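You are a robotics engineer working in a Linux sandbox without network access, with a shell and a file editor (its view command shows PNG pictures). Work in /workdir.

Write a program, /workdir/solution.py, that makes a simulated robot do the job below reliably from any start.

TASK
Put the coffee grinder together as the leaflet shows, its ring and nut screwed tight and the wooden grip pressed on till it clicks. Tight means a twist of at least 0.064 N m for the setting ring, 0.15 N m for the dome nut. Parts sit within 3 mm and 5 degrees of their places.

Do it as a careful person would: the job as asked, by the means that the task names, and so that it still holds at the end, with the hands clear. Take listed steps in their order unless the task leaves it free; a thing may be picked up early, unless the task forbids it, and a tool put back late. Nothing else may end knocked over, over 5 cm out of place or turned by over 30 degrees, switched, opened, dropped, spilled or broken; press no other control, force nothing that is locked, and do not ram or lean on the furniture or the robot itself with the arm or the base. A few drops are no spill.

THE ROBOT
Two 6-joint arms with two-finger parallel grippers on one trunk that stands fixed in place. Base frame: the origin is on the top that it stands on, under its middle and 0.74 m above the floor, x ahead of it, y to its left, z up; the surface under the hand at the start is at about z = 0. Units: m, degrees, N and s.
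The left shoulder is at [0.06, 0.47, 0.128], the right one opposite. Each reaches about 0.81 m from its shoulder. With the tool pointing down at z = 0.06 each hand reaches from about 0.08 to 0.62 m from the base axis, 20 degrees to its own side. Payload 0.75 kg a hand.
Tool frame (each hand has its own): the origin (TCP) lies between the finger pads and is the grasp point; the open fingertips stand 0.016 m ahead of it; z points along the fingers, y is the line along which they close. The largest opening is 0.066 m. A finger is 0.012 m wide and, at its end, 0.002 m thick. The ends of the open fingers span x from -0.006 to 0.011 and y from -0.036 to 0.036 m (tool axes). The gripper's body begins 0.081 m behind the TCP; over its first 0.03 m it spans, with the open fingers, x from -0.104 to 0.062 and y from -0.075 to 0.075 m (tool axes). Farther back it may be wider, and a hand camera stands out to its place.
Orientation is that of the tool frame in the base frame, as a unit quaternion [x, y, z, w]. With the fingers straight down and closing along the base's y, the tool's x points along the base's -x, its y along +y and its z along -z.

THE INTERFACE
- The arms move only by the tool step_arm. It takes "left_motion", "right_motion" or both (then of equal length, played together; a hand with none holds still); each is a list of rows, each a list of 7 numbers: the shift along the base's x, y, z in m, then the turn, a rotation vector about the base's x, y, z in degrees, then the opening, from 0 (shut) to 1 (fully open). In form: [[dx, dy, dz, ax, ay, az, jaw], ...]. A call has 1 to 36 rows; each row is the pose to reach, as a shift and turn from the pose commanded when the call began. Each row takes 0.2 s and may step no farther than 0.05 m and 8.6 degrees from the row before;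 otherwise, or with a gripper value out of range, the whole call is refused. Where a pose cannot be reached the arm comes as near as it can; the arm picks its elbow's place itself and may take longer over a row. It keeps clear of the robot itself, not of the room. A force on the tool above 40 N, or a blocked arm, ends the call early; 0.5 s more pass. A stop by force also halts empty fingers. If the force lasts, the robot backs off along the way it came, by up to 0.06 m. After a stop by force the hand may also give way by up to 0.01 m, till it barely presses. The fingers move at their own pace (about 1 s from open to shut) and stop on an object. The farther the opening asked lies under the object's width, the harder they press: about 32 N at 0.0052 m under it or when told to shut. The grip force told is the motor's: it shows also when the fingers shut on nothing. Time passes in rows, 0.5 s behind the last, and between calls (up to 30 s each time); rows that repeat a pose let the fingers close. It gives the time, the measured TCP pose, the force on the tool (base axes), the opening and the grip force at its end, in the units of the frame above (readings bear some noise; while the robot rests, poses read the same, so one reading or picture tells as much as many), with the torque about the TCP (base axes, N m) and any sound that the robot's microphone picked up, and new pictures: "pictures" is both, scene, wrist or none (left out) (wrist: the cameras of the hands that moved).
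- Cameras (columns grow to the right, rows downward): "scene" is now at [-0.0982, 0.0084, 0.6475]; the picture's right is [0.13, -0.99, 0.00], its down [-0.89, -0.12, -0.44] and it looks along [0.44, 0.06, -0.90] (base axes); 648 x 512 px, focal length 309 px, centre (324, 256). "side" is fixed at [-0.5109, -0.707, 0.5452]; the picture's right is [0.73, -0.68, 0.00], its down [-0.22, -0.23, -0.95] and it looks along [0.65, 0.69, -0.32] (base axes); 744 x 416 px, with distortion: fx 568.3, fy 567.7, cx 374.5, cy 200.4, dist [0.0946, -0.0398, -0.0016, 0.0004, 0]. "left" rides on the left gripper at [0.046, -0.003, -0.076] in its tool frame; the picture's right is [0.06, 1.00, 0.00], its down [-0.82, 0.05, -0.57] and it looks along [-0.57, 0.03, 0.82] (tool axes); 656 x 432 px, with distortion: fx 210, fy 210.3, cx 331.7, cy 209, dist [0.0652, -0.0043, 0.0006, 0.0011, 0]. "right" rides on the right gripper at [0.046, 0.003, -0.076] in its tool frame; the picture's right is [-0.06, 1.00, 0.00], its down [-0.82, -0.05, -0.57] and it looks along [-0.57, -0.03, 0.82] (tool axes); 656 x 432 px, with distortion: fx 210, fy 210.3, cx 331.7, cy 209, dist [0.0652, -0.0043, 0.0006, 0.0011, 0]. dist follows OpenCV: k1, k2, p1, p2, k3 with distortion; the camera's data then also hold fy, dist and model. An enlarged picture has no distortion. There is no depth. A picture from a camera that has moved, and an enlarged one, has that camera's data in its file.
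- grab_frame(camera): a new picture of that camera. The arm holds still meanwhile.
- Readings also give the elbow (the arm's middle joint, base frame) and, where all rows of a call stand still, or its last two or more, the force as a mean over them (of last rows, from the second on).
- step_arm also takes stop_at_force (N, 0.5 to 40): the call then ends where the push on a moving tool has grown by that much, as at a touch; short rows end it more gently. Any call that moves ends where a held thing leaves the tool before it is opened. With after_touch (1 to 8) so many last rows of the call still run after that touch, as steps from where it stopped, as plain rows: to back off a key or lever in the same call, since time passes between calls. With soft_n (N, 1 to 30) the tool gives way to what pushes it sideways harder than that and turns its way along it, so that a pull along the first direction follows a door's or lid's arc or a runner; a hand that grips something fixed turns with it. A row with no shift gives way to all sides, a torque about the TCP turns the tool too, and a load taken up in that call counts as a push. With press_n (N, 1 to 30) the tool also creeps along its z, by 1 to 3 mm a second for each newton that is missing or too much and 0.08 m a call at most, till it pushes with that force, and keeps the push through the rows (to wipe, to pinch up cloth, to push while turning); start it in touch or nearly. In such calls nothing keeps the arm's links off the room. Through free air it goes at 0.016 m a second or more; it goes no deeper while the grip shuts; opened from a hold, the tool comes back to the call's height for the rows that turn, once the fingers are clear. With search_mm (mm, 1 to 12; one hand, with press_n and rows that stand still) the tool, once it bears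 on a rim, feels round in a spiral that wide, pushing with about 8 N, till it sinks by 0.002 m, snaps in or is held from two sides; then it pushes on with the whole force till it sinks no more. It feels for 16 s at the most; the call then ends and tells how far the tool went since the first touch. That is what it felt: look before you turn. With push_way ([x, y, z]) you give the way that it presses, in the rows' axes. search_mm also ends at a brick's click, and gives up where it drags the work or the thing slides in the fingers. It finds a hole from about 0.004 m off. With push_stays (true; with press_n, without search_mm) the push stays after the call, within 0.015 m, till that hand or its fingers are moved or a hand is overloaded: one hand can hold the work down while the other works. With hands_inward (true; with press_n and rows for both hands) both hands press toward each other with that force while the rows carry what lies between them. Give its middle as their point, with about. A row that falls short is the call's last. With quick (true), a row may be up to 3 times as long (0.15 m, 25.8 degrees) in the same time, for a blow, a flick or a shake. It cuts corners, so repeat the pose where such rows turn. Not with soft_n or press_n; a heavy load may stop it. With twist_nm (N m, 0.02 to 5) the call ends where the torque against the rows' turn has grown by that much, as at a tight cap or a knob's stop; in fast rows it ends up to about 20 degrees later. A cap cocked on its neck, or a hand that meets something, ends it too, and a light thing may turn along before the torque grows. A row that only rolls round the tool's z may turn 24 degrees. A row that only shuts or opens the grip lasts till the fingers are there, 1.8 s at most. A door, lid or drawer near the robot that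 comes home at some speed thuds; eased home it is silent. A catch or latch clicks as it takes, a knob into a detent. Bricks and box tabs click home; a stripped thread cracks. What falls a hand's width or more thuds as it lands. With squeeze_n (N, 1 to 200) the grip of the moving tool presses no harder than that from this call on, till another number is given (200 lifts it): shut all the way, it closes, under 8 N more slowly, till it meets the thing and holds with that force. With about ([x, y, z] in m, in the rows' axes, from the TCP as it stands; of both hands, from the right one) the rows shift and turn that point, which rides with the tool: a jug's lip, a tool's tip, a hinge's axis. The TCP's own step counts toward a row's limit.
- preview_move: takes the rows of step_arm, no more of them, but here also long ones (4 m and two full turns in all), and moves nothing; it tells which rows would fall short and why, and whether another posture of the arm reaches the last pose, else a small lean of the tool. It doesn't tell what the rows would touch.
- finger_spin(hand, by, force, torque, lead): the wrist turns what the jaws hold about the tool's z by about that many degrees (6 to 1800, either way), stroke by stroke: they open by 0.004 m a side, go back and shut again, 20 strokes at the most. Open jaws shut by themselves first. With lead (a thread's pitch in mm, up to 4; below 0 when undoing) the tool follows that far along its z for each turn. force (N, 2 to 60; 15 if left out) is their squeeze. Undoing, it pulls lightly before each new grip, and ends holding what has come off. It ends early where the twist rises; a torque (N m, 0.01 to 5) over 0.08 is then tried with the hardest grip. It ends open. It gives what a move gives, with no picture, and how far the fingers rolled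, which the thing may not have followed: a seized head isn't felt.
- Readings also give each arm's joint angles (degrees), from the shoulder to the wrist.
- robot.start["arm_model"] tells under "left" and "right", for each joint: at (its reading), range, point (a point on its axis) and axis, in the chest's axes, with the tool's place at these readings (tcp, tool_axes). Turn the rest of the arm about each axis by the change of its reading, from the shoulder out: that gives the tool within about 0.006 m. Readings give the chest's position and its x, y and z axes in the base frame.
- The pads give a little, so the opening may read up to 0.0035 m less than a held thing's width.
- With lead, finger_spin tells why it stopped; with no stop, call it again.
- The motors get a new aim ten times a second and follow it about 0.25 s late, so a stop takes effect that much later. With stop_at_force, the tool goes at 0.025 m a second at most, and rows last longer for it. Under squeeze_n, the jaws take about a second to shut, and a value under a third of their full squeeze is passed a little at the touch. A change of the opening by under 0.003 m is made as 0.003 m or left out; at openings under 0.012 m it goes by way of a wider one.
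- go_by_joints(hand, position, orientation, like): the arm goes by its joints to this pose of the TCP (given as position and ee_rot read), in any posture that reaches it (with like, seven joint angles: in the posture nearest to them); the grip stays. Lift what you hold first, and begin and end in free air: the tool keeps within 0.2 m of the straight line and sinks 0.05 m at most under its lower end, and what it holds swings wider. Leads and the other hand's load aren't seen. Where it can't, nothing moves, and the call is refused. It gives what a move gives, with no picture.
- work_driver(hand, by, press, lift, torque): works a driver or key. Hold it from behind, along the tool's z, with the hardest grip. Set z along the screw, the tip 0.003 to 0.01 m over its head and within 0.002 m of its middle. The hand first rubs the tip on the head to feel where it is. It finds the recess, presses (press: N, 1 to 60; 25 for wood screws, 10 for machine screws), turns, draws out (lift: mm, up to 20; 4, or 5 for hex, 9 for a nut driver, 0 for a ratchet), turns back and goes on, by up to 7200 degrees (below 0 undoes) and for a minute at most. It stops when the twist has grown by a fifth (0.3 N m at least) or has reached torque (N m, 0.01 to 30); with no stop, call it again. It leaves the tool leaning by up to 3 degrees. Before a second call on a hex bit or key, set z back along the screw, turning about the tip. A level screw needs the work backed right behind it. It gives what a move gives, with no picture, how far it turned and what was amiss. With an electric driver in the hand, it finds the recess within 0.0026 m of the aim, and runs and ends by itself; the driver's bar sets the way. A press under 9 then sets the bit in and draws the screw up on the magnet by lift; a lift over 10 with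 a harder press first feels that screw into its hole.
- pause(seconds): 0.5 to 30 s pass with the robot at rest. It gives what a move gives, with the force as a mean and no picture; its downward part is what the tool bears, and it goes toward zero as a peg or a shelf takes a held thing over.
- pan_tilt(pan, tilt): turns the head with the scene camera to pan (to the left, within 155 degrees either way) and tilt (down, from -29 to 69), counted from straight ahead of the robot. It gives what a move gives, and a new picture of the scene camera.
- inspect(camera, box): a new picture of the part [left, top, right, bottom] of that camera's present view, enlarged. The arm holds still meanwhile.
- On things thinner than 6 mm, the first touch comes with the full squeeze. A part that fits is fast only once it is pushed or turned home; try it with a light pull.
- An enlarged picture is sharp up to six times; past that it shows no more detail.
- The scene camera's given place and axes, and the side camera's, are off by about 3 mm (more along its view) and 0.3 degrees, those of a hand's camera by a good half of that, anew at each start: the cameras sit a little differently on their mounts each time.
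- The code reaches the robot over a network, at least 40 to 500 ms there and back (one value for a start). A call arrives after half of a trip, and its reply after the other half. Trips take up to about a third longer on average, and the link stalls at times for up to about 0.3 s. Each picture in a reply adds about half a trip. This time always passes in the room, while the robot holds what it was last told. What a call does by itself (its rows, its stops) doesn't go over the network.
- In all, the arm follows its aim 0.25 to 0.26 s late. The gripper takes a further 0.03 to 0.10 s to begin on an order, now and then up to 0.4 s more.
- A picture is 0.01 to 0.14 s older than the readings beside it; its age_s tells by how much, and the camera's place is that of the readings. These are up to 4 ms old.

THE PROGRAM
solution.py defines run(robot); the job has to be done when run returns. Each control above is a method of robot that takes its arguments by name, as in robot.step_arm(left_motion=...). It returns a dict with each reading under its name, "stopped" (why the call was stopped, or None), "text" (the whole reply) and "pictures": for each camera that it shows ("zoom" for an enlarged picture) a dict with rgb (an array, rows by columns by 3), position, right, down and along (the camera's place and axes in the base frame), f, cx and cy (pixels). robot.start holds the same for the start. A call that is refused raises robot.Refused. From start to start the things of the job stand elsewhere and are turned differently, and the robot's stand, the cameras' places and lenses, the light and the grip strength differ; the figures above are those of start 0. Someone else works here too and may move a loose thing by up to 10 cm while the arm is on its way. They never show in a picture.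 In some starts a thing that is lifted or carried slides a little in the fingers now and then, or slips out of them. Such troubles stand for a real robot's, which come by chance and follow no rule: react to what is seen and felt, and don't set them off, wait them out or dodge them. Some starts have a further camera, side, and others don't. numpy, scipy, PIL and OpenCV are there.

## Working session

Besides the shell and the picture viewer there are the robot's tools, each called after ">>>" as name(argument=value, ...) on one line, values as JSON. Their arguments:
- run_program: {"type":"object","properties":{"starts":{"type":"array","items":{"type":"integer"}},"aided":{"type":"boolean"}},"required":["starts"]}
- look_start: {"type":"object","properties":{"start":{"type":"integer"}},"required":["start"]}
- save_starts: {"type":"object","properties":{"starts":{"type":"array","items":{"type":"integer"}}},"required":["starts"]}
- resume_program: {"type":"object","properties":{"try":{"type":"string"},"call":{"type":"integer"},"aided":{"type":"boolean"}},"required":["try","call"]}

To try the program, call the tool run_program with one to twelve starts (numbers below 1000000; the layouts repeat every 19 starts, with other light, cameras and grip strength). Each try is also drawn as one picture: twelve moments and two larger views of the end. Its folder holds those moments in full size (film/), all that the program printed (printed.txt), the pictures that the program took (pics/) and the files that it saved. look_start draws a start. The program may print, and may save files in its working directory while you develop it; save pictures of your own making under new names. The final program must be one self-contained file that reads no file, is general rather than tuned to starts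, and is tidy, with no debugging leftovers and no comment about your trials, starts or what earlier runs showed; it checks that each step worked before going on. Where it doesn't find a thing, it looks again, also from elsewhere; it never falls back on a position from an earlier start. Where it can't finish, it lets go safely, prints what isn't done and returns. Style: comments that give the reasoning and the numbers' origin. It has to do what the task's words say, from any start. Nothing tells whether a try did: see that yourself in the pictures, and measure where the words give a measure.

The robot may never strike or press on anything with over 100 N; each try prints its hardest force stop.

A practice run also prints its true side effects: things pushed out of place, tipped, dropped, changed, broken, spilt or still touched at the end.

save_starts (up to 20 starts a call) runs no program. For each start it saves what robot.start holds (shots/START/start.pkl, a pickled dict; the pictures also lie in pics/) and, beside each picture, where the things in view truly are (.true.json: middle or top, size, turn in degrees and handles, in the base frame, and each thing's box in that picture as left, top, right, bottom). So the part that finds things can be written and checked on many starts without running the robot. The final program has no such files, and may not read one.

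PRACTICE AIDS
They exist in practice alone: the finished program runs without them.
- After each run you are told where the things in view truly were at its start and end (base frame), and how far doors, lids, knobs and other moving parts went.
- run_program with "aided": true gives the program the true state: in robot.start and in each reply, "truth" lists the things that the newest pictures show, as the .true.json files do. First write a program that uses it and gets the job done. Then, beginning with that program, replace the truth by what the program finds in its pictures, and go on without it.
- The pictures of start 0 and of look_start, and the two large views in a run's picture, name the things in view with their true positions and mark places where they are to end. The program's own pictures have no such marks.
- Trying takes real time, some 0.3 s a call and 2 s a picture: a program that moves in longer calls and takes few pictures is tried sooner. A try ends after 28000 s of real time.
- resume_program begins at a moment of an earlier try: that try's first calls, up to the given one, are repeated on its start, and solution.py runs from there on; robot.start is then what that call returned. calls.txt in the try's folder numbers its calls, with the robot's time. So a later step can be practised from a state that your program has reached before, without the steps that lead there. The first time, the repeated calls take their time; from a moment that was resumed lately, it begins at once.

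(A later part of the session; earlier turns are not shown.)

```bash
cd /workdir; cat dev/vis.py; cat dev/parts0.py
```

```text
from geo import *
import copy
# ---------------------------------------------------------------------------------------------
# Shapes. Each solid is a stack of closed contours (mm) with equally many corners.
# ---------------------------------------------------------------------------------------------

def circle(radius, z, n=40):
    # The corners stand a little proud, so that the polygon's mean radius is the true one.
    angle = np.arange(n) * 2 * np.pi / n
    radius = radius * (1 + (np.pi / n) ** 2 / 3)
    return np.column_stack([radius * np.cos(angle), radius * np.sin(angle), np.full(n, z)])


def lathe(profile, at=(0, 0, 0), n=40, axes=np.eye(3)):
    """A turned solid; the profile of (radius, z) runs outward, up and back in."""
    return np.array([circle(r, z, n) for r, z in profile]) @ axes.T + at


def level(outline, z):
    return np.column_stack([outline, np.full(len(outline), z)])


def slab(x0, x1, y0, y1, z0, z1, bevel=0.0):
    def outline(inset):
        return np.array([(x0 + inset, y0 + inset), (x1 - inset, y0 + inset), (x1 - inset, y1 - inset), (x0 + inset, y1 - inset)])
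    middle = np.tile([(x0 + x1) / 2, (y0 + y1) / 2], (4, 1))
    sides = [(0, z0), (0, z1 - bevel), (bevel, z1)] if bevel else [(0, z0), (0, z1)]
    return np.array([level(middle, z0)] + [level(outline(i), z) for i, z in sides] + [level(middle, z1)])


def onto_square(outline, half):
    """For each corner of an outline the point of a square on the same ray from the middle."""
    return outline * half / np.abs(outline).max(axis=1, keepdims=True)


class Shape:
    """A mesh that knows which of its edges show in a picture."""

    def __init__(self, *solids):
        corners, quads, edges, sides, self.solid_of = [], [], [], [], []
        v0 = f0 = 0
        for k, solid in enumerate(solids):
            m, n = solid.shape[:2]
            v = v0 + np.arange(m * n).reshape(m, n)
            f = f0 + np.arange((m - 1) * n).reshape(m - 1, n)
            w = np.roll(v, -1, axis=1)
            corners.append(solid.reshape(-1, 3) * MM)
            quads.append(np.stack([v[:-1], w[:-1], w[1:], v[1:]], -1).reshape(-1, 4))
            around = np.r_[f[-1:], f, f[:1]] if np.allclose(solid[0], solid[-1]) else np.r_[f[:1], f, f[-1:]]
            edges += [np.stack([v[:-1], v[1:]], -1).reshape(-1, 2), np.stack([v[:-1], w[:-1]], -1).reshape(-1, 2)]
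            sides += [np.stack([f, np.roll(f, 1, axis=1)], -1).reshape(-1, 2), np.stack([around[:-2], around[1:-1]], -1).reshape(-1, 2)]
            v0, f0 = v0 + m * n, f0 + (m - 1) * n
        self.corners, quads = np.concatenate(corners), np.concatenate(quads)
        edges, sides = np.concatenate(edges), np.concatenate(sides)
        q = self.corners[quads]
        across = np.cross(q[:, 2] - q[:, 0], q[:, 3] - q[:, 1])
        self.normals = unit(across * 1e6)
        self.offsets = np.sum(self.normals * q.mean(axis=1), axis=1)
        keep = (norm(np.diff(self.corners[edges], axis=1)[:, 0], axis=1) > 1e-6) & (norm(across, axis=1)[sides] > 1e-12).all(axis=1)
        bend = np.sum(self.normals[sides[:, 0]] * self.normals[sides[:, 1]], axis=1)
        keep &= bend < 0.9999
        self.edges, self.sides, self.sharp = edges[keep], sides[keep], bend[keep] < np.cos(rad(38))
        triangles = np.r_[quads[:, [0, 1, 2]], quads[:, [0, 2, 3]]]
        t = self.corners[triangles]
        self.triangles = triangles[norm(np.cross(t[:, 1] - t[:, 0], t[:, 2] - t[:, 0]), axis=1) > 1e-12]
        low, high = self.corners.min(axis=0), self.corners.max(axis=0)
        self.middle, self.size = (low + high) / 2, high - low
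        self.reach = norm(self.corners - self.middle, axis=1).max()

    def outline(self, eye, spacing):
        """Points on the creases and silhouettes that face the eye, and the edges' directions."""
        front = (self.normals @ eye > self.offsets)[self.sides]
        rim = front[:, 0] != front[:, 1]
        use = np.flatnonzero(rim | (front[:, 0] & self.sharp))
        a, b = self.corners[self.edges[use, 0]], self.corners[self.edges[use, 1]]
        length = norm(b - a, axis=1) * norm(np.cross(unit(b - a), unit(a - eye)), axis=1)
        end = np.cumsum(length)
        at = np.arange(spacing / 2, end[-1], spacing)
        k = np.searchsorted(end, at)
        share = 1 - (end[k] - at) / length[k]
        self.picked = use[k], share
        outward = unit(self.normals[self.sides[use[k]]].sum(axis=1))
        return a[k] + share[:, None] * (b - a)[k], unit(b - a)[k], outward, rim[use[k]]

    def hides(self, eye, points):
        """Which points lie behind the shape, seen from the eye (all in the shape's frame)."""
        hidden = np.zeros(len(points), bool)
        rays, to_middle = points - eye, self.middle - eye
        near = np.flatnonzero(norm(np.cross(unit(rays), to_middle), axis=1) < self.reach)
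        if not len(near):
            return hidden
        a, b, c = (self.corners - eye)[self.triangles].transpose(1, 0, 2)
        planes = np.array([np.cross(a, b), np.cross(b, c), np.cross(c, a)])
        volume = np.sum(planes[0] * c, axis=1)
        planes = (planes[:, volume < 0] / volume[volume < 0, None]).astype(np.float32)
        for chunk in np.array_split(near, 1 + len(near) // 200):
            # The ray as a mix of the corners' rays: no weight below zero means that it passes
            # through the triangle, and a sum above one that it ends behind it.
            u, v, w = rays[chunk].astype(np.float32) @ planes.transpose(0, 2, 1)
            hidden[chunk] = ((np.minimum(np.minimum(u, v), w) >= 0) & (u + v + w > 1.0005)).any(axis=1)
        return hidden


class Picture:
    """A picture without distortion, its lens, and the camera's pose as the robot gives it."""

    def __init__(self, data):
        self.rgb = np.ascontiguousarray(data['rgb'])
        self.f = np.array([data['f'], data.get('fy', data['f'])], float)
        self.centre = np.array([data['cx'], data['cy']], float) - PIXEL_ORIGIN
        if 'dist' in data:
            lens = np.array([[self.f[0], 0, self.centre[0]], [0, self.f[1], self.centre[1]], [0, 0, 1]])
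            self.rgb = cv2.undistort(self.rgb, lens, np.array(data['dist'], float))
        axes = np.column_stack([data['right'], data['down'], data['along']])
        self.pose = pose(data['position'], Rotation.from_matrix(axes).as_matrix())
        self.size = np.array(self.rgb.shape[1::-1])
        self._slopes, self._shrunk, self._maps = {}, {}, None

    def pixels(self, points):
        """Where points given in the camera's frame show."""
        return points[..., :2] / np.maximum(points[..., 2:], 1e-4) * self.f + self.centre

    def inside(self, pixels, margin=0):
        return ((pixels >= margin) & (pixels <= self.size - 1 - margin)).all(axis=-1)

    def slopes(self, blur):
        """The colours' change per pixel along x and y. The root lifts dark edges to match bright ones."""
        if blur not in self._slopes:
            tone = cv2.GaussianBlur(np.sqrt(self.rgb.astype(np.float32) + 12), (0, 0), blur)
            self._slopes[blur] = [cv2.Scharr(tone, cv2.CV_32F, *axis) * (blur / 32) for axis in ((1, 0), (0, 1))]
        return self._slopes[blur]

    def edge_strength(self, pixels, normals, blur):
        """How sharply the colour changes across given lines at given pixels, less any change along them."""
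        grid = pixels.astype(np.float32)
        gx, gy = (cv2.remap(g, grid[..., 0], grid[..., 1], cv2.INTER_LINEAR) for g in self.slopes(blur))
        nx, ny = normals[:, None, :1].astype(np.float32), normals[:, None, 1:].astype(np.float32)
        return np.maximum(norm(gx * nx + gy * ny, axis=-1) - 1.5 * norm(gy * nx - gx * ny, axis=-1), 0)

    def shrunk(self, by):
        if by not in self._shrunk:
            small = self._shrunk[by] = copy.copy(self)
            small.size, small.f, small.centre = self.size // by, self.f / by, (self.centre + 0.5) / by - 0.5
            small.rgb = cv2.resize(self.rgb[:small.size[1] * by, :small.size[0] * by], tuple(small.size), interpolation=cv2.INTER_AREA)
            small._slopes, small._shrunk, small._maps = {}, {}, None
        return self._shrunk[by]

    def edge_maps(self):
        """For eight directions, where an edge runs that way, spread by a pixel. The mean of the
        surroundings is taken off, so that print and wood grain don't fit everything."""
        if self._maps is None:
            gx, gy = self.slopes(0.8)
            xx, xy, yy = (np.sum(a * b, axis=2) for a, b in ((gx, gx), (gx, gy), (gy, gy)))
            self._maps = []
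            for angle in np.arange(8) * np.pi / 8:
                c, s = np.cos(angle), np.sin(angle)
                across = np.maximum(c * c * xx + 2 * c * s * xy + s * s * yy, 0)
                strength = np.maximum(np.sqrt(across) - 1.3 * np.sqrt(np.maximum(xx + yy - across, 0)), 0)
                clear = strength / (strength + 2 * EDGE_FLOOR)
                clear = cv2.GaussianBlur(cv2.dilate(clear, np.ones((3, 3))), (0, 0), 0.6) + clear
                self._maps.append((clear - 0.7 * cv2.blur(clear, (15, 15))).astype(np.float32))
            self._maps = np.array(self._maps)
        return self._maps


PIXEL_ORIGIN = 0.5


class Outline:
    """The points of a shape's edges that a camera can see. All poses are in the camera's frame."""

    def __init__(self, picture, shape, frame, others=(), step=4.0, most=500):
        self.picture = picture
        eye = inv(frame)[:3, 3]
        spacing = step * norm(shape.middle - eye) / picture.f[0]
        points, along, outward, rim = shape.outline(eye, spacing)
        self.picked = shape.picked
        seen = apply(frame, points)
        keep = np.flatnonzero(picture.inside(picture.pixels(seen), 3) & (seen[:, 2] > 0.01))
        keep = keep[::1 + len(keep) // (2 * most)]
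        lifted = points + 0.12 * MM * outward
        keep = keep[~shape.hides(eye, lifted[keep])]
        self.whole = len(keep)
        for other, other_frame in others:
            back = inv(other_frame)
            keep = keep[~other.hides(back[:3, 3], apply(back @ frame, lifted[keep]))]
        self.keep = keep
        self.points, self.along, self.rim = points[keep], along[keep], rim[keep]

    def project(self, frame):
        """The points in the camera's frame, their pixels and the edges' normals in the picture."""
        seen = apply(frame, self.points)
        pixels = self.picture.pixels(seen)
        tangent = unit(self.picture.pixels(seen + 1e-4 * self.along @ frame[:3, :3].T) - pixels)
        return seen, pixels, tangent[:, ::-1] * [-1, 1]

    def match(self, frame, radius, blur):
        """For each point the likeliest edge across it: how far off it lies, its weight, and how
        that distance changes as the point moves."""
        seen, pixels, normals = self.project(frame)
        offsets = np.linspace(-radius, radius, 2 * int(np.ceil(radius / max(0.5, blur / 2))) + 1)
        strength = self.picture.edge_strength(pixels[:, None] + offsets[:, None] * normals[:, None], normals, blur)
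        before, here, after = strength[:, :-2], strength[:, 1:-1], strength[:, 2:]
        clear = here ** 2 / (here ** 2 + EDGE_FLOOR ** 2)
        merit = ((here > before) & (here >= after)) * clear * here ** 0.3 * np.exp(-2.5 * (offsets[1:-1] / radius) ** 2)
        rows, best = np.arange(len(pixels)), merit.argmax(axis=1)
        b, h, a = before[rows, best], here[rows, best], after[rows, best]
        distance = offsets[best + 1] + (offsets[1] - offsets[0]) * np.clip((a - b) / (2 * (2 * h - a - b) + 1e-9), -0.5, 0.5)
        weight = clear[rows, best] * (merit[rows, best] > 0)
        flat = normals * self.picture.f / seen[:, 2:]
        gain = np.column_stack([flat, -np.sum(flat * seen[:, :2], axis=1) / seen[:, 2]])
        return seen, distance, weight, gain


EDGE_FLOOR = 0.12


def spread(shift, turn, axes=np.eye(3)):
    """A pose's covariance from its standard deviations (mm, degrees) along the given axes."""
    both = np.kron(np.eye(2), axes[:3, :3])
    return both @ np.diag(np.r_[np.ones(3) * shift * MM, np.ones(3) * rad(turn)] ** 2) @ both.T


def search(picture, shape, frames, radius, others=(), count=3):
    """Slides the outlines of the shape at the given poses over the picture, by up to the radius (m).
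    Gives the best places as (score, pose)."""
    found = []
    for frame in frames:
        middle = apply(frame, shape.middle)
        scale = picture.f[0] / middle[2]
        small = picture.shrunk(int(max(1, min(scale * shape.reach / 22, scale * 1.5 * MM))))
        outline = Outline(small, shape, frame, others, step=1.5, most=120)
        if len(outline.points) < 12:
            continue
        _, pixels, normals = outline.project(frame)
        r = int(radius * small.f[0] / middle[2]) + 1
        maps = np.pad(small.edge_maps(), ((0, 0), (r, r), (r, r)))
        bins = np.round(np.arctan2(normals[:, 1], normals[:, 0]) / (np.pi / 8)).astype(int) % 8
        score = np.zeros((2 * r + 1, 2 * r + 1), np.float32)
        for k, (u, v) in zip(bins, np.round(pixels).astype(int)):
            score += maps[k, v:v + 2 * r + 1, u:u + 2 * r + 1]
        rows, columns = np.nonzero(score == cv2.dilate(score, np.ones((5, 5))))
        for k in np.argsort(-score[rows, columns])[:count]:
            ray = middle / middle[2] + np.r_[(columns[k] - r, rows[k] - r) / small.f, 0]
            found.append((score[rows[k], columns[k]] / len(bins), shifted(frame, unit(ray) * norm(middle) - middle)))
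    return sorted(found, key=lambda item: -item[0])[:count]


def refine(pictures, shape, frame, expected, doubt, others=(), slack=2 * MM):
    """Draws the shape's outline onto the edges in pictures taken from one place, from as far as the
    slack (m), while the expected pose pulls on it as its covariance says.
    Gives the pose, the share of the outline that lies on an edge, and what the pictures add to the
    inverse covariance."""
    prior = np.linalg.inv(doubt)
    scales = [p.f[0] / apply(frame, shape.middle)[2] for p in pictures]
    while True:
        last = slack * max(scales) <= 2.5
        outlines = [Outline(p, shape, frame, others) for p in pictures]
        outlines = [(o, max(slack * scale, 2.5)) for o, scale in zip(outlines, scales) if len(o.points) > 8]
        if not outlines:
            return frame, 0.0, np.zeros((6, 6))
        for _ in range(3):
            told, pull, on_edge = np.zeros((6, 6)), np.zeros(6), []
            for outline, radius in outlines:
                seen, distance, weight, gain = outline.match(frame, radius, 0.8 if radius < 5 else 1.5 if radius < 12 else 3.0)
                slope = np.hstack([gain, np.cross(seen - frame[:3, 3], gain)])
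                on_edge.append(weight * (np.abs(distance) < 1.5))
                # Neighbouring points err together, so a whole outline counts as some 40 readings.
                weight = weight / (1 + (distance / (0.3 * radius)) ** 2) / (0.25 * radius) ** 2 * min(1, 40 / len(weight))
                told += slope.T @ (weight[:, None] * slope)
                pull += slope.T @ (weight * distance)
            frame = nudged(frame, np.linalg.solve(told + prior, pull + prior @ gap(frame, expected)))
        if last:
            return frame, np.concatenate(on_edge).mean(), told
        slack /= 2
from vis import *
P0={}
def model(name,**d):
    def w(f): P0[name]=(f,d); return f
    return w
class NS(dict):
    __getattr__=dict.__getitem__
def build(name,d=None):
    f,d0=P0[name]; return Shape(*f(NS(d0 if d is None else d)))
def pocket(r,hw,out):
    a0=np.arcsin(hw/r); half=[(out,-hw),(out,hw)]
    ang=np.r_[np.linspace(a0,np.pi/4,5),np.linspace(np.pi/4,3*np.pi/4,13)[1:-1],np.linspace(3*np.pi/4,np.pi-a0,5)]
    half+= [(r*np.cos(a),r*np.sin(a)) for a in ang]
    half=np.array(half); return np.r_[half,-half]
@model('grinder body',pl=59.8,plh=10,w=50,top=56,z0=74,z1=88,r=24,hw=5,out=31,fl=74,br=12,bh=6.2,py=40,pr=3,ph=97.5,ow=27,oh=48)
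def _(p):
    o=pocket(p.r,p.hw,p.out); sq=onto_square(o,p.top); c=o*0
    top=np.array([level(onto_square(o,40),p.z0),level(sq,p.z0),level(sq,p.z1),level(o,p.z1),level(o,p.fl),level(c,p.fl)])
    pin=[(0,p.z1),(p.pr,p.z1),(p.pr,p.ph-3),(p.pr*0.55,p.ph),(0,p.ph)]
    return [slab(-p.pl,p.pl,-p.pl,p.pl,0,p.plh,0),top,
      slab(-p.w,-p.ow,-p.w,p.w,p.plh,p.oh),slab(p.ow,p.w,-p.w,p.w,p.plh,p.oh),slab(-p.ow-1,p.ow+1,35,p.w-.01,p.plh-1,p.oh+1),slab(-p.w,p.w,-p.w,p.w,p.oh,p.fl-1),
      lathe([(p.br,p.fl),(p.br,p.fl+0.2),(p.bh,p.fl+0.2),(p.bh,p.fl)],n=24),lathe(pin,(0,p.py,0),12),lathe(pin,(0,-p.py,0),12)]
@model('grounds drawer',w=25,yb=56.5,yf=-28,h=36,t=3.2,fw=29.8,ft=6.7,fh=40,kz=22,kr=9,sr=2.9,k0=-44,k1=-56,fl=5)
def _(p):
    def rect(i): return np.array([(-p.w+i,p.yf+i),(p.w-i,p.yf+i),(p.w-i,p.yb-i),(-p.w+i,p.yb-i)])
    c=rect(0)*0
    box=np.array([level(c,0),level(rect(0),0),level(rect(0),p.h),level(rect(p.t),p.h),level(rect(p.t),p.fl),level(c,p.fl)])
    knob=lathe([(0,-p.yf+p.ft),(p.sr,-p.yf+p.ft),(p.sr,-p.k0-2),(p.kr,-p.k0+1),(p.kr,-p.k1-2),(p.kr-3,-p.k1),(0,-p.k1)],(0,0,p.kz),20,rx(np.pi/2))
    return [box,slab(-p.fw,p.fw,p.yf-p.ft,p.yf,0,p.fh),knob]
@model('ring burr',R=23,r=16.9,h=24,c=1.0,lx=29.4,lw=3.7,lh=8.3,l0=0.2)
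def _(p):
    return [lathe([(p.r,0),(p.R-p.c,0),(p.R,p.c),(p.R,p.h-p.c),(p.R-p.c,p.h),(p.r,p.h),(p.r,0)]),slab(22,p.lx,-p.lw,p.lw,p.l0,p.lh),slab(-p.lx,-22,-p.lw,p.lw,p.l0,p.lh)]
@model('burr shaft',fr=4.5,z1=20,cr=14.85,z2=21.5,z3=42,ct=8.5,r=4.95,z4=117,s=3.4,z5=124,tr=2.95,top=134,tc=1)
def _(p):
    return [lathe([(0,0),(p.fr,0),(p.fr,p.z1),(p.cr,p.z1),(p.cr,p.z2),(p.ct,p.z3),(p.r,p.z3),(p.r,p.z4-1),(p.r-1,p.z4),(0,p.z4)],n=24),slab(-p.s,p.s,-p.s,p.s,p.z4,p.z5),
      lathe([(0,p.z5),(p.tr,p.z5),(p.tr,p.top-p.tc),(p.tr-p.tc,p.top),(0,p.top)],n=20)]
@model('spring',R=8,r=6.4,h=23.5)
def _(p):
    return [lathe([(p.r,0),(p.R,0),(p.R,p.h),(p.r,p.h),(p.r,0)],n=28)]
@model('copper hopper',fr=28,fi=24.1,fh=11,R=46.9,Ri=45.1,h=46,rm=37,zm=21.4,hr=10.8,hz=52,sr=7.1,si=5.4,top=60,bw=4.8,bl=43.4,bz=44.8,er=8,ei=3.6,eh=2.6,ey=40,hb=32,nw=5,bt=6.2,rb=24)
def _(p):
    eye=[(p.ei,0),(p.er,0),(p.er,p.eh),(p.ei,p.eh),(p.ei,0)]
    return [lathe([(p.fi,0),(p.fr,0),(p.fr,p.fh),(p.rm,p.zm),(p.R,p.h-2),(p.R,p.h),(p.Ri,p.h),(p.rm-2,p.zm),(p.rb,p.fh),(p.fi,p.fh-1),(p.fi,0)],n=48),
      lathe([(p.si,p.hb),(p.hr,p.hb),(p.hr,p.hz),(p.sr,p.hz),(p.sr,p.top),(p.si,p.top),(p.si,p.hb)],n=28),slab(9,p.bl,-p.bw,p.bw,p.bz-p.bt,p.bz),slab(-p.bl,-9,-p.bw,p.bw,p.bz-p.bt,p.bz),
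      lathe(eye,(0,p.ey,0),20),lathe(eye,(0,-p.ey,0),20),slab(-p.nw,p.nw,26,p.ey-5,0,p.eh),slab(-p.nw,p.nw,-p.ey+5,-26,0,p.eh)]
@model('setting ring',R=15.5,h1=10.2,R2=12.9,h=13,r=5.95)
def _(p):
    return [lathe([(7.5,0),(p.R,0),(p.R,p.h1),(p.R2,p.h1),(p.R2,p.h),(p.r,p.h),(p.r,p.h-2.5),(7.5,p.h-3),(7.5,0)],n=32)]
@model('star washer',R=11.3,r=5.96,h=4,T=14.1,tw=1.66)
def _(p):
    return [lathe([(p.r,0),(p.R,0),(p.R,p.h),(p.r,p.h),(p.r,0)],n=32)]+[slab(p.R-0.3,p.T,-p.tw,p.tw,0,p.h)@rz(k*np.pi/4).T for k in range(8)]
@model('spacer',R=9,r=5.5,h=13,c=0.8,c2=0.4)
def _(p):
    return [lathe([(p.r+p.c,0),(p.R,0),(p.R,p.h-p.c2),(p.R-p.c2,p.h),(p.r+p.c,p.h),(p.r,p.h-p.c),(p.r,p.c),(p.r+p.c,0)],n=32)]
@model('crank',R=12,s=3.9,h=8,bw=5.5,b0=0.3,b1=7.8,L=85,R2=10.8,h2=7.9,pr=3.4,ph=24.8,z2=0.)
def _(p):
    o=circle(p.R,0,32)[:,:2]; sq=onto_square(o,p.s)
    return [np.array([level(sq,0),level(o,0),level(o,p.h),level(sq,p.h),level(sq,0)]),slab(10,p.L-9,-p.bw,p.bw,p.b0,p.b1),
      lathe([(0,p.z2),(p.R2,p.z2),(p.R2,p.h2),(0,p.h2)],(p.L,0,0),32),lathe([(0,p.h2),(p.pr,p.h2),(p.pr,p.ph-1.5),(p.pr-1,p.ph),(0,p.ph)],(p.L,0,0),16)]
@model('dome nut',R=12.7,h1=10,r1=9,z1=14,r2=6,z2=17.3,h=19,r0=9.8,r3=11.3,z3=10.5)
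def _(p):
    return [lathe([(0,0),(p.R,0),(p.R,p.h1),(p.r3,p.z3),(p.r0,p.z3+0.5),(p.r1,p.z1),(p.r2,p.z2),(0,p.h)],n=32)]
@model('wooden grip',r0=9,z0=1,r1=8.5,z1=10,R=15.5,z2=22,z3=29,r4=11,z4=34,h=36,r5=6)
def _(p):
    return [lathe([(0,0),(p.r0,0),(p.r1,p.z1),(p.R,p.z2),(p.R,p.z3),(p.r4,p.z4),(p.r5,p.h),(0,p.h)],n=32)]
@model('parts board',w=54.8,l=109.7,h=8,sx=25,sy=80,sr=14.7,sh=28,wx=-30,wy=20,px=-30,py=80,pr=4.5,ph=20,b1=-3,b2=-80,bx0=10,bx1=40,bw=4,bh=16)
def _(p):
    return [slab(-p.w,p.w,-p.l,p.l,0,p.h),lathe([(0,p.h),(p.sr,p.h),(p.sr,p.sh),(0,p.sh)],(p.sx,p.sy,0),24),lathe([(0,p.h),(p.pr,p.h),(p.pr,p.ph),(0,p.ph)],(p.px,p.py,0),16),
      slab(p.bx0,p.bx1,p.b1-p.bw,p.b1+p.bw,p.h,p.bh),slab(p.bx0,p.bx1,p.b2-p.bw,p.b2+p.bw,p.h,p.bh)]
def true_pose(t,shape):
    T=pose(t['centre'],rz(rad(t['yaw'])))
    T[:3,3]-=T[:3,:3]@(shape.middle*[1,1,0]); T[2,3]=t['foot_top_z'][0]
    return T
def draw(pic,items,scale=1,crop=None):
    im=cv2.resize(pic.rgb,None,fx=scale,fy=scale,interpolation=cv2.INTER_CUBIC)
    for sh,fr,oth in items:
        o=Outline(pic,sh,fr,oth,step=3/scale,most=3000)
        if not len(o.points): continue
        px=(o.project(fr)[1]+0.5)*scale-0.5
        for u,v in np.round(px).astype(int): im[v,u]=(255,0,255) 
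    return im
```

```bash
cd /workdir; cat dev/e4.py; cat dev/kin1.py; cat dev/sfit.py; cat dev/data.py
```

```text
BAND=rad([0.25,1.05,0.85,0.3,0.5,0.4])
def run(robot):
    x=X(robot); rng=np.random.default_rng(1)
    T={t['name']:t for t in robot.start['truth']}
    def park(h):
        s=-SIGN[h]; hd=s*50
        goq(x,h,SH[h]+Rz(rad(hd))@[0.27,0,0.16],down(hd))
    def qread(h): return ik(h,*x.pose(h))
    def send(h,Q,tag):
        p0,R0=x.cmd[h]; C=[fk(h,q) for q in Q]
        rows=[[*map(float,a-p0),*map(float,Rot.from_matrix(b@R0.T).as_rotvec(degrees=True)),x.jaw[h]] for a,b in C]
        x.cmd[h]=C[-1]
        r=x.call('step_arm',tag=tag,**{h+'_motion':rows}); x.log[-1]['Q']=Q
        if r['stopped'] or 'reach' in r['text']: print('!!',tag,r['stopped'],[l for l in r['text'].split('\n') if 'reach' in l])
    def fine(h,q1,tag,hold=3):
        q0=qread(h); d=q1-q0; s=np.sign(d)*(abs(d)>rad(0.04))
        send(h,[q1+s*BAND]*hold+[q1],tag); x.log[-1]['q0']=q0
    def shot(h,c,w,tag):
        mp,mR=mount(x,h); p,R=x.pose(h); cp=p+R@mp; d=(R@mR).T@(c-cp); u=331.7+210*d[0]/d[2]; v=209+210*d[1]/d[2]; hh=w*432/656
        u=np.clip(u,w,656-w); v=np.clip(v,hh,432-hh)
        x.call('inspect',camera=h,box=[int(u-w),int(v-hh),int(u+w),int(v+hh)],tag=tag)
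    park('right'); h='left'
    B=np.array(T['grinder body']['centre'])
    hd=deg(np.arctan2(*(B-SH[h])[1::-1]))
    p=np.r_[B[:2],0.2]; R=down(hd)
    r=x.call('go_by_joints',hand=h,position=list(map(float,p)),orientation=list(map(float,Rot.from_matrix(R).as_quat())),tag='gbj'); x.cmd[h]=(p,R); print(r['text'])
    x.call('pause',seconds=15,tag='relax')
    mp,mR=mount(x,h)
    def viewpose(c,tilt,roll,dh,zt):
        R=down(deg(np.arctan2(*(c-SH[h])[1::-1]))+dh,tilt)@Rz(rad(roll)); a=R@mR@[0,-0.4,1]; a/=np.linalg.norm(a)
        dist=(zt+(R@mp)[2]-c[2])/-a[2]
        return c-dist*a-R@mp,R
    p,R=viewpose(B,0,0,0,0.17); goq(x,h,p,R); q=ik(h,p,R)
    fine(h,q,'f0'); fine(h,q,'f0'); shot(h,B,120,'grinder body')
    # one joint at a time, there and back
    for j in range(6):
        for d in (1.5,-0.5,-1.0):
            q=q.copy(); q[j]+=rad(d); fine(h,q,f'j{j} {d}'); shot(h,B,120,'grinder body')
    for k in range(24):
        pp=p+rng.normal(size=3)*(0.003 if k<12 else 0.001); fine(h,ik(h,pp,R),'rand',hold=3 if k%2 else 5)
    for k in range(6):
        pp=p+[0,0,0.01*((k%2)*2-1)]; fine(h,ik(h,pp,R),'z'); shot(h,B,120,'grinder body')
    for n in ('grinder body','copper hopper','grinder body','ring burr'):
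        c=np.array(T[n]['centre'])
        for k in range(5):
            for tr in range(50):
                p,R=viewpose(c,rng.uniform(-15,35),rng.uniform(-150,150),rng.uniform(-30,30),rng.uniform(0.15,0.2)); q=ik(h,p,R)
                if q is not None and np.hypot(*(p-SH[h])[:2])>0.22 and np.hypot(*p[:2])>0.22 and p[0]<0.42 and p[1]>-0.02 and deg(q[4])<118 and deg(q[2])>25 and abs(deg(q[5]))<165 and deg(q[1])>-45 and (R@mR)[2,2]<-0.55: break
            else: continue
            goq(x,h,p,R); fine(h,q,'big'); shot(h,c,120 if n!='ring burr' else 80,n)
    x.save()
from sfit import *
import xlib
def world_shape(truth):
    sol=[]
    for n,t in truth.items():
        if n in P0 and t['tilt']==0:
            T=true_pose(t,build(n)); f,d=P0[n]
            sol+=[x@T[:3,:3].T+T[:3,3]*1000 for x in f(NS(d))]
    return Shape(*sol)
out=[]
for r in RUNS:
    S=[s for s in ALL if s['run']==r]; sh=world_shape(S[0]['truth'])
    for s in S:
        if s['kind']=='zoom' and s['cam']!='scene':
            name=s['tag']; 
            if s['truth'][name]['tilt']!=0: continue
            v=init(s,name,build(name))
            if not v: continue
            full=[t for t in S if t['i']==s['i']-1][0]; F=Picture(full['pic'])
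            best=None
            for tr in range(3):
                T=v['T']@inv(true_pose(s['truth'][name],build(name)))
                if tr: T=nudged(T,np.r_[0,0,0,np.random.randn(3)*0.03],about=v['T'][:3,3])
                cov=spread(100,20)
                sh.middle=apply(inv(T),v['T'][:3,3]); sh.reach=2
                T,sc,_=refine([F],sh,T,T,cov,slack=0.016)
                T,sc,_=refine([F],sh,T,T,cov,slack=0.006)
                if best is None or sc>best[1]: best=T,sc
            T,sc=best; h=s['cam']; st=s['state']
            tool=pose(st[h+'_position'],Rotation.from_quat(st[h+'_ee_rot']).as_matrix())
            true=inv(T)@inv(F.pose)@tool
            g=gap(tool,true); q=st[h+'_joint angles']; q=np.array([q[0],q[1],q[3],q[4],q[5],q[6]])
            dq=deg(xlib.ik(h,true[:3,3],true[:3,:3])-xlib.ik(h,tool[:3,3],tool[:3,:3]))
            print(r[9:],h[0],f'{name[-6:]:7s}{sc:.2f}','q',q.round(0),'d',(g[:3]*1000).round(1),deg(g[3:]).round(1),'dq',dq.round(1))
from parts0 import *; from data import *
import sys,json,os,time
np.set_printoptions(precision=2,suppress=True,linewidth=200)
RUNS=['006_start%d'%k for k in (1,3,6,11,18,7)]
ALL=[s for r in RUNS for s in shots(r)]
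def views(name,cams=('scene','left','right')):
    return [s for s in ALL if s['kind']=='zoom' and s['tag']==name and s['cam'] in cams and s['truth'][name]['tilt']==0]
def init(s,name,sh):
    pic=Picture(s['pic']); W=true_pose(s['truth'][name],sh); C=inv(pic.pose); T=C@W
    if s['cam']=='scene':
        cov=spread(4,[0.3,0.3,0.6],C); c=search(pic,sh,[T],0.012)
    else:
        cov=spread(12,3,C); c=search(pic,sh,[shifted(T,unit(T[:3,3])*d) for d in (-0.02,-0.01,0,0.01,0.02)],0.03,count=4)
    if not c: return None
    r=[refine([pic],sh,f,T,cov,slack=0.003) for _,f in c]
    f,sc,_=max(r,key=lambda a:a[1])
    return dict(pic=pic,T0=T,cov=cov,T=f,sc=sc,s=s)
def bundle(name,V,d,free=None,sig=1.0,sched=(2.0,1.2,0.8,0.5,0.4,0.3)):
    f,_=P0[name]; keys=[k for k in d if free is None or k in free]; d0=dict(d)
    corners=lambda dd:np.concatenate([x.reshape(-1,3) for x in f(NS(dd))])*MM
    for slack in sched:
      for it in range(2):
        sh=build(name,d); c0=corners(d)
        D=np.array([(corners({**d,k:d[k]+0.01})-c0)/0.01 for k in keys])
        n=len(keys); H=np.zeros((n+6*len(V),)*2); g=np.zeros(n+6*len(V))
        H[:n,:n]=np.eye(n)/sig**2; g[:n]=[(d0[k]-d[k])/sig**2 for k in keys]
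        for j,v in enumerate(V):
            T=v['T']; o=Outline(v['pic'],sh,T,step=2,most=1500)
            ix=np.r_[:n,n+6*j:n+6*j+6]; Pi=np.linalg.inv(v['cov'])
            H[np.ix_(ix[n:],ix[n:])]+=Pi; g[ix[n:]]+=Pi@gap(T,v['T0'])
            if len(o.points)<10: continue
            radius=max(2.5,slack*MM*v['pic'].f[0]/T[2,3])
            seen,dist,w,gain=o.match(T,radius,0.8 if radius<5 else 1.5)
            e=sh.edges[o.picked[0][o.keep]]; sr=o.picked[1][o.keep][None,:,None]
            dp=(D[:,e[:,0]]*(1-sr)+D[:,e[:,1]]*sr)@T[:3,:3].T
            J=np.hstack([np.sum(dp*gain,axis=2).T,gain,np.cross(seen-T[:3,3],gain)])
            v['sc']=(w*(abs(dist)<1.5)).mean()
            w=w/(1+(dist/(0.3*radius))**2)/(0.25*radius)**2*min(1,200/len(w))
            H[np.ix_(ix,ix)]+=J.T@(w[:,None]*J); g[ix]+=J.T@(w*dist)
        st=np.linalg.solve(H,g)
        for i,k in enumerate(keys): d[k]+=st[i]
        for j,v in enumerate(V): v['T']=nudged(v['T'],st[n+6*j:n+6*j+6])
    sd=np.sqrt(np.diag(np.linalg.inv(H)))[:n]
    print(name,','.join(f'{k}={d[k]:.2f}'+('?' if s>0.25 else '') for k,s in zip(keys,sd)))
    print('   scores',np.array([v['sc'] for v in V]),'depth',np.array([(norm(v['T'][:3,3])-norm(v['T0'][:3,3]))*1000 for v in V]).round(0))
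    return d
def crop(v,sh,size=480,flip=True):
    pic,T=v['pic'],v['T']; px=pic.pixels(apply(T,sh.corners)); lo,hi=np.maximum(px.min(0),0),np.minimum(px.max(0),pic.size); c=(lo+hi)/2; r=(hi-lo).max()/2*1.08
    k=size/(2*r); M=np.array([[k,0,size/2-k*c[0]],[0,k,size/2-k*c[1]]])
    im=cv2.warpAffine(pic.rgb,M,(size,size),flags=cv2.INTER_CUBIC)
    o=Outline(pic,sh,T,step=4/k,most=3000)
    if len(o.points):
        for u,w in np.round(o.project(T)[1]*k+M[:,2]).astype(int):
            if 0<=u<size and 0<=w<size: im[w,u]=(0,255,255) if im[w,u].sum()<380 else (0,0,255)
    return im[::-1,::-1] if flip and v['s']['cam']!='scene' else im
if __name__=='__main__':
    ims=[]
    for name in sys.argv[1:]:
        name=[n for n in P0 if name in n][0]
        d=dict(P0[name][1]); sh=build(name,d)
        V=[v for v in (init(s,name,sh) for s in views(name)) if v]
        d=bundle(name,V,d); sh=build(name,d)
        V=[v for v in (init(s,name,sh) for s in views(name)) if v]
        m=np.median([v['sc'] for v in V]); V=[v for v in V if v['sc']>0.6*m]
        d=bundle(name,V,d,sched=(1.0,0.6,0.4,0.3)); sh=build(name,d)
        a=[v for v in V if v['s']['cam']=='scene']; b=sorted([v for v in V if v['s']['cam']!='scene'],key=lambda v:-v['sc'])
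        ims+=[crop(v,sh) for v in (a[:1]+b[:1]+a[1:])[:2]]
    sheet(ims,'../pics/a.png',4,(480,480))
import pickle,glob,numpy as np
from PIL import Image, ImageDraw
def shots(run):
    L=pickle.load(open(f'/workdir/runs/{run}/log.pkl','rb'))
    out=[]; truth={}
    for e in L:
        for t in e['reply'].get('truth',[]) or []: truth[t['name']]=t
    for i,e in enumerate(L):
        for c,p in (e['reply'].get('pictures') or {}).items():
            out.append(dict(run=run,i=i,tag=e['tag'],cam=e['args'].get('camera',c),kind=c,pic=p,state=e['state'],truth=truth))
    return out
def sheet(ims,path,cols=3,size=(640,421),labels=None):
    rows=(len(ims)+cols-1)//cols
    W=Image.new('RGB',(size[0]*cols,size[1]*rows))
    for i,im in enumerate(ims):
        im=Image.fromarray(im) if isinstance(im,np.ndarray) else im
        k=min(size[0]/im.size[0],size[1]/im.size[1])
        im=im.resize((int(im.size[0]*k),int(im.size[1]*k)),Image.LANCZOS)
        if labels: ImageDraw.Draw(im).text((4,4),str(labels[i]),fill=(255,0,0))
        W.paste(im,((i%cols)*size[0],(i//cols)*size[1]))
    W.save(path)
```

View /workdir/start0/pics/000_scene.png

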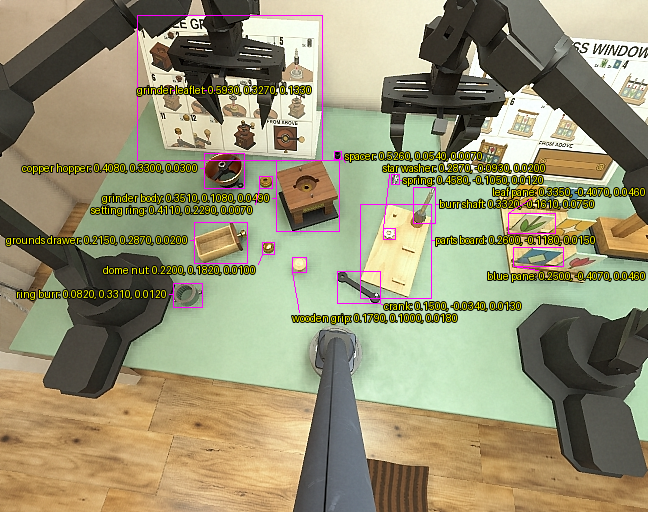

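```bash
cd /workdir; ls pics runs/007_start3 runs/007_start3/pics | head -120; cat runs/007_start3/printed.txt | head -30
```

```text
pics:
a.png
b.png
c.png

runs/007_start3:
calls.txt
film
film.png
log.pkl
pics
printed.txt
solution.py

runs/007_start3/pics:
000_left.json
000_left.png
000_right.json
000_right.png
000_scene.json
000_scene.png
000_side.json
000_side.png
009_zoom.json
009_zoom.png
012_zoom.json
012_zoom.png
014_zoom.json
014_zoom.png
016_zoom.json
016_zoom.png
019_zoom.json
019_zoom.png
021_zoom.json
021_zoom.png
023_zoom.json
023_zoom.png
026_zoom.json
026_zoom.png
028_zoom.json
028_zoom.png
030_zoom.json
030_zoom.png
033_zoom.json
033_zoom.png
035_zoom.json
035_zoom.png
037_zoom.json
037_zoom.png
040_zoom.json
040_zoom.png
042_zoom.json
042_zoom.png
044_zoom.json
044_zoom.png
047_zoom.json
047_zoom.png
049_zoom.json
049_zoom.png
051_zoom.json
051_zoom.png
085_zoom.json
085_zoom.png
088_zoom.json
088_zoom.png
090_zoom.json
090_zoom.png
092_zoom.json
092_zoom.png
095_zoom.json
095_zoom.png
097_zoom.json
097_zoom.png
101_zoom.json
101_zoom.png
104_zoom.json
104_zoom.png
108_zoom.json
108_zoom.png
111_zoom.json
111_zoom.png
115_zoom.json
115_zoom.png
120_zoom.json
120_zoom.png
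123_zoom.json
123_zoom.png
127_zoom.json
127_zoom.png
130_zoom.json
130_zoom.png
134_zoom.json
134_zoom.png
137_zoom.json
137_zoom.png
141_zoom.json
141_zoom.png
144_zoom.json
144_zoom.png
149_zoom.json
149_zoom.png
152_zoom.json
152_zoom.png
156_zoom.json
156_zoom.png
159_zoom.json
159_zoom.png
162_zoom.json
162_zoom.png
165_zoom.json
165_zoom.png
t: 5.8
left_position: [0.2183, 0.1243, 0.1874]
left_ee_rot: [0.537, 0.843, 0.01, -0.015]
left_contact_force: [1.7, -6.1, 1.7]
left_wrist_torque: [0.06, 0.04, 0.01]
left_grip_width: 0.0661
left_grip_force: 0.0
left_joint angles: [65.4, 5.8, 0.0, 90.6, 0.0, 85.7, 0.3]
left_elbow: [0.0971, 0.389, 0.4211]
right_position: [0.236, -0.6814, 0.2876]
right_ee_rot: [0.424, 0.906, 0.008, -0.002]
right_contact_force: [2.6, -3.3, 1.6]
right_wrist_torque: [-0.09, -0.13, 0.01]
right_grip_width: 0.0661
right_grip_force: 0.1
right_joint angles: [-50.7, -14.5, 0.0, 94.1, 0.7, 101.1, -0.5]
right_elbow: [0.0491, -0.4559, 0.4333]
chest position: [-0.0002, 0.0001, 0.128]
chest axes: [[1.0, 0.0, 0.0], [0.0, 1.0, 0.0], [0.0, 0.0, 1.0]]
head pan, tilt: [9.7, 60.9]
!!  None ["left hand out of reach, approached as far as the arm can: row 4 (row 4: the arm would meet the robot's body; short by 0.007 m and 4.0 degrees)"]
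!!  None ["left hand out of reach, approached as far as the arm can: row 3 (row 3: the arm would meet the robot's body; short by 0.004 m and 1.0 degrees)"]
!!  None ["left hand out of reach, approached as far as the arm can: row 1 (row 1: the arm would meet the robot's body; short by 0.007 m and 7.0 degrees)"]
!!  None ["left hand out of reach, approached as far as the arm can: row 2 (row 2: the arm would meet the robot's body; short by 0.007 m and 11.0 degrees)"]
real 243.3188202381134
```

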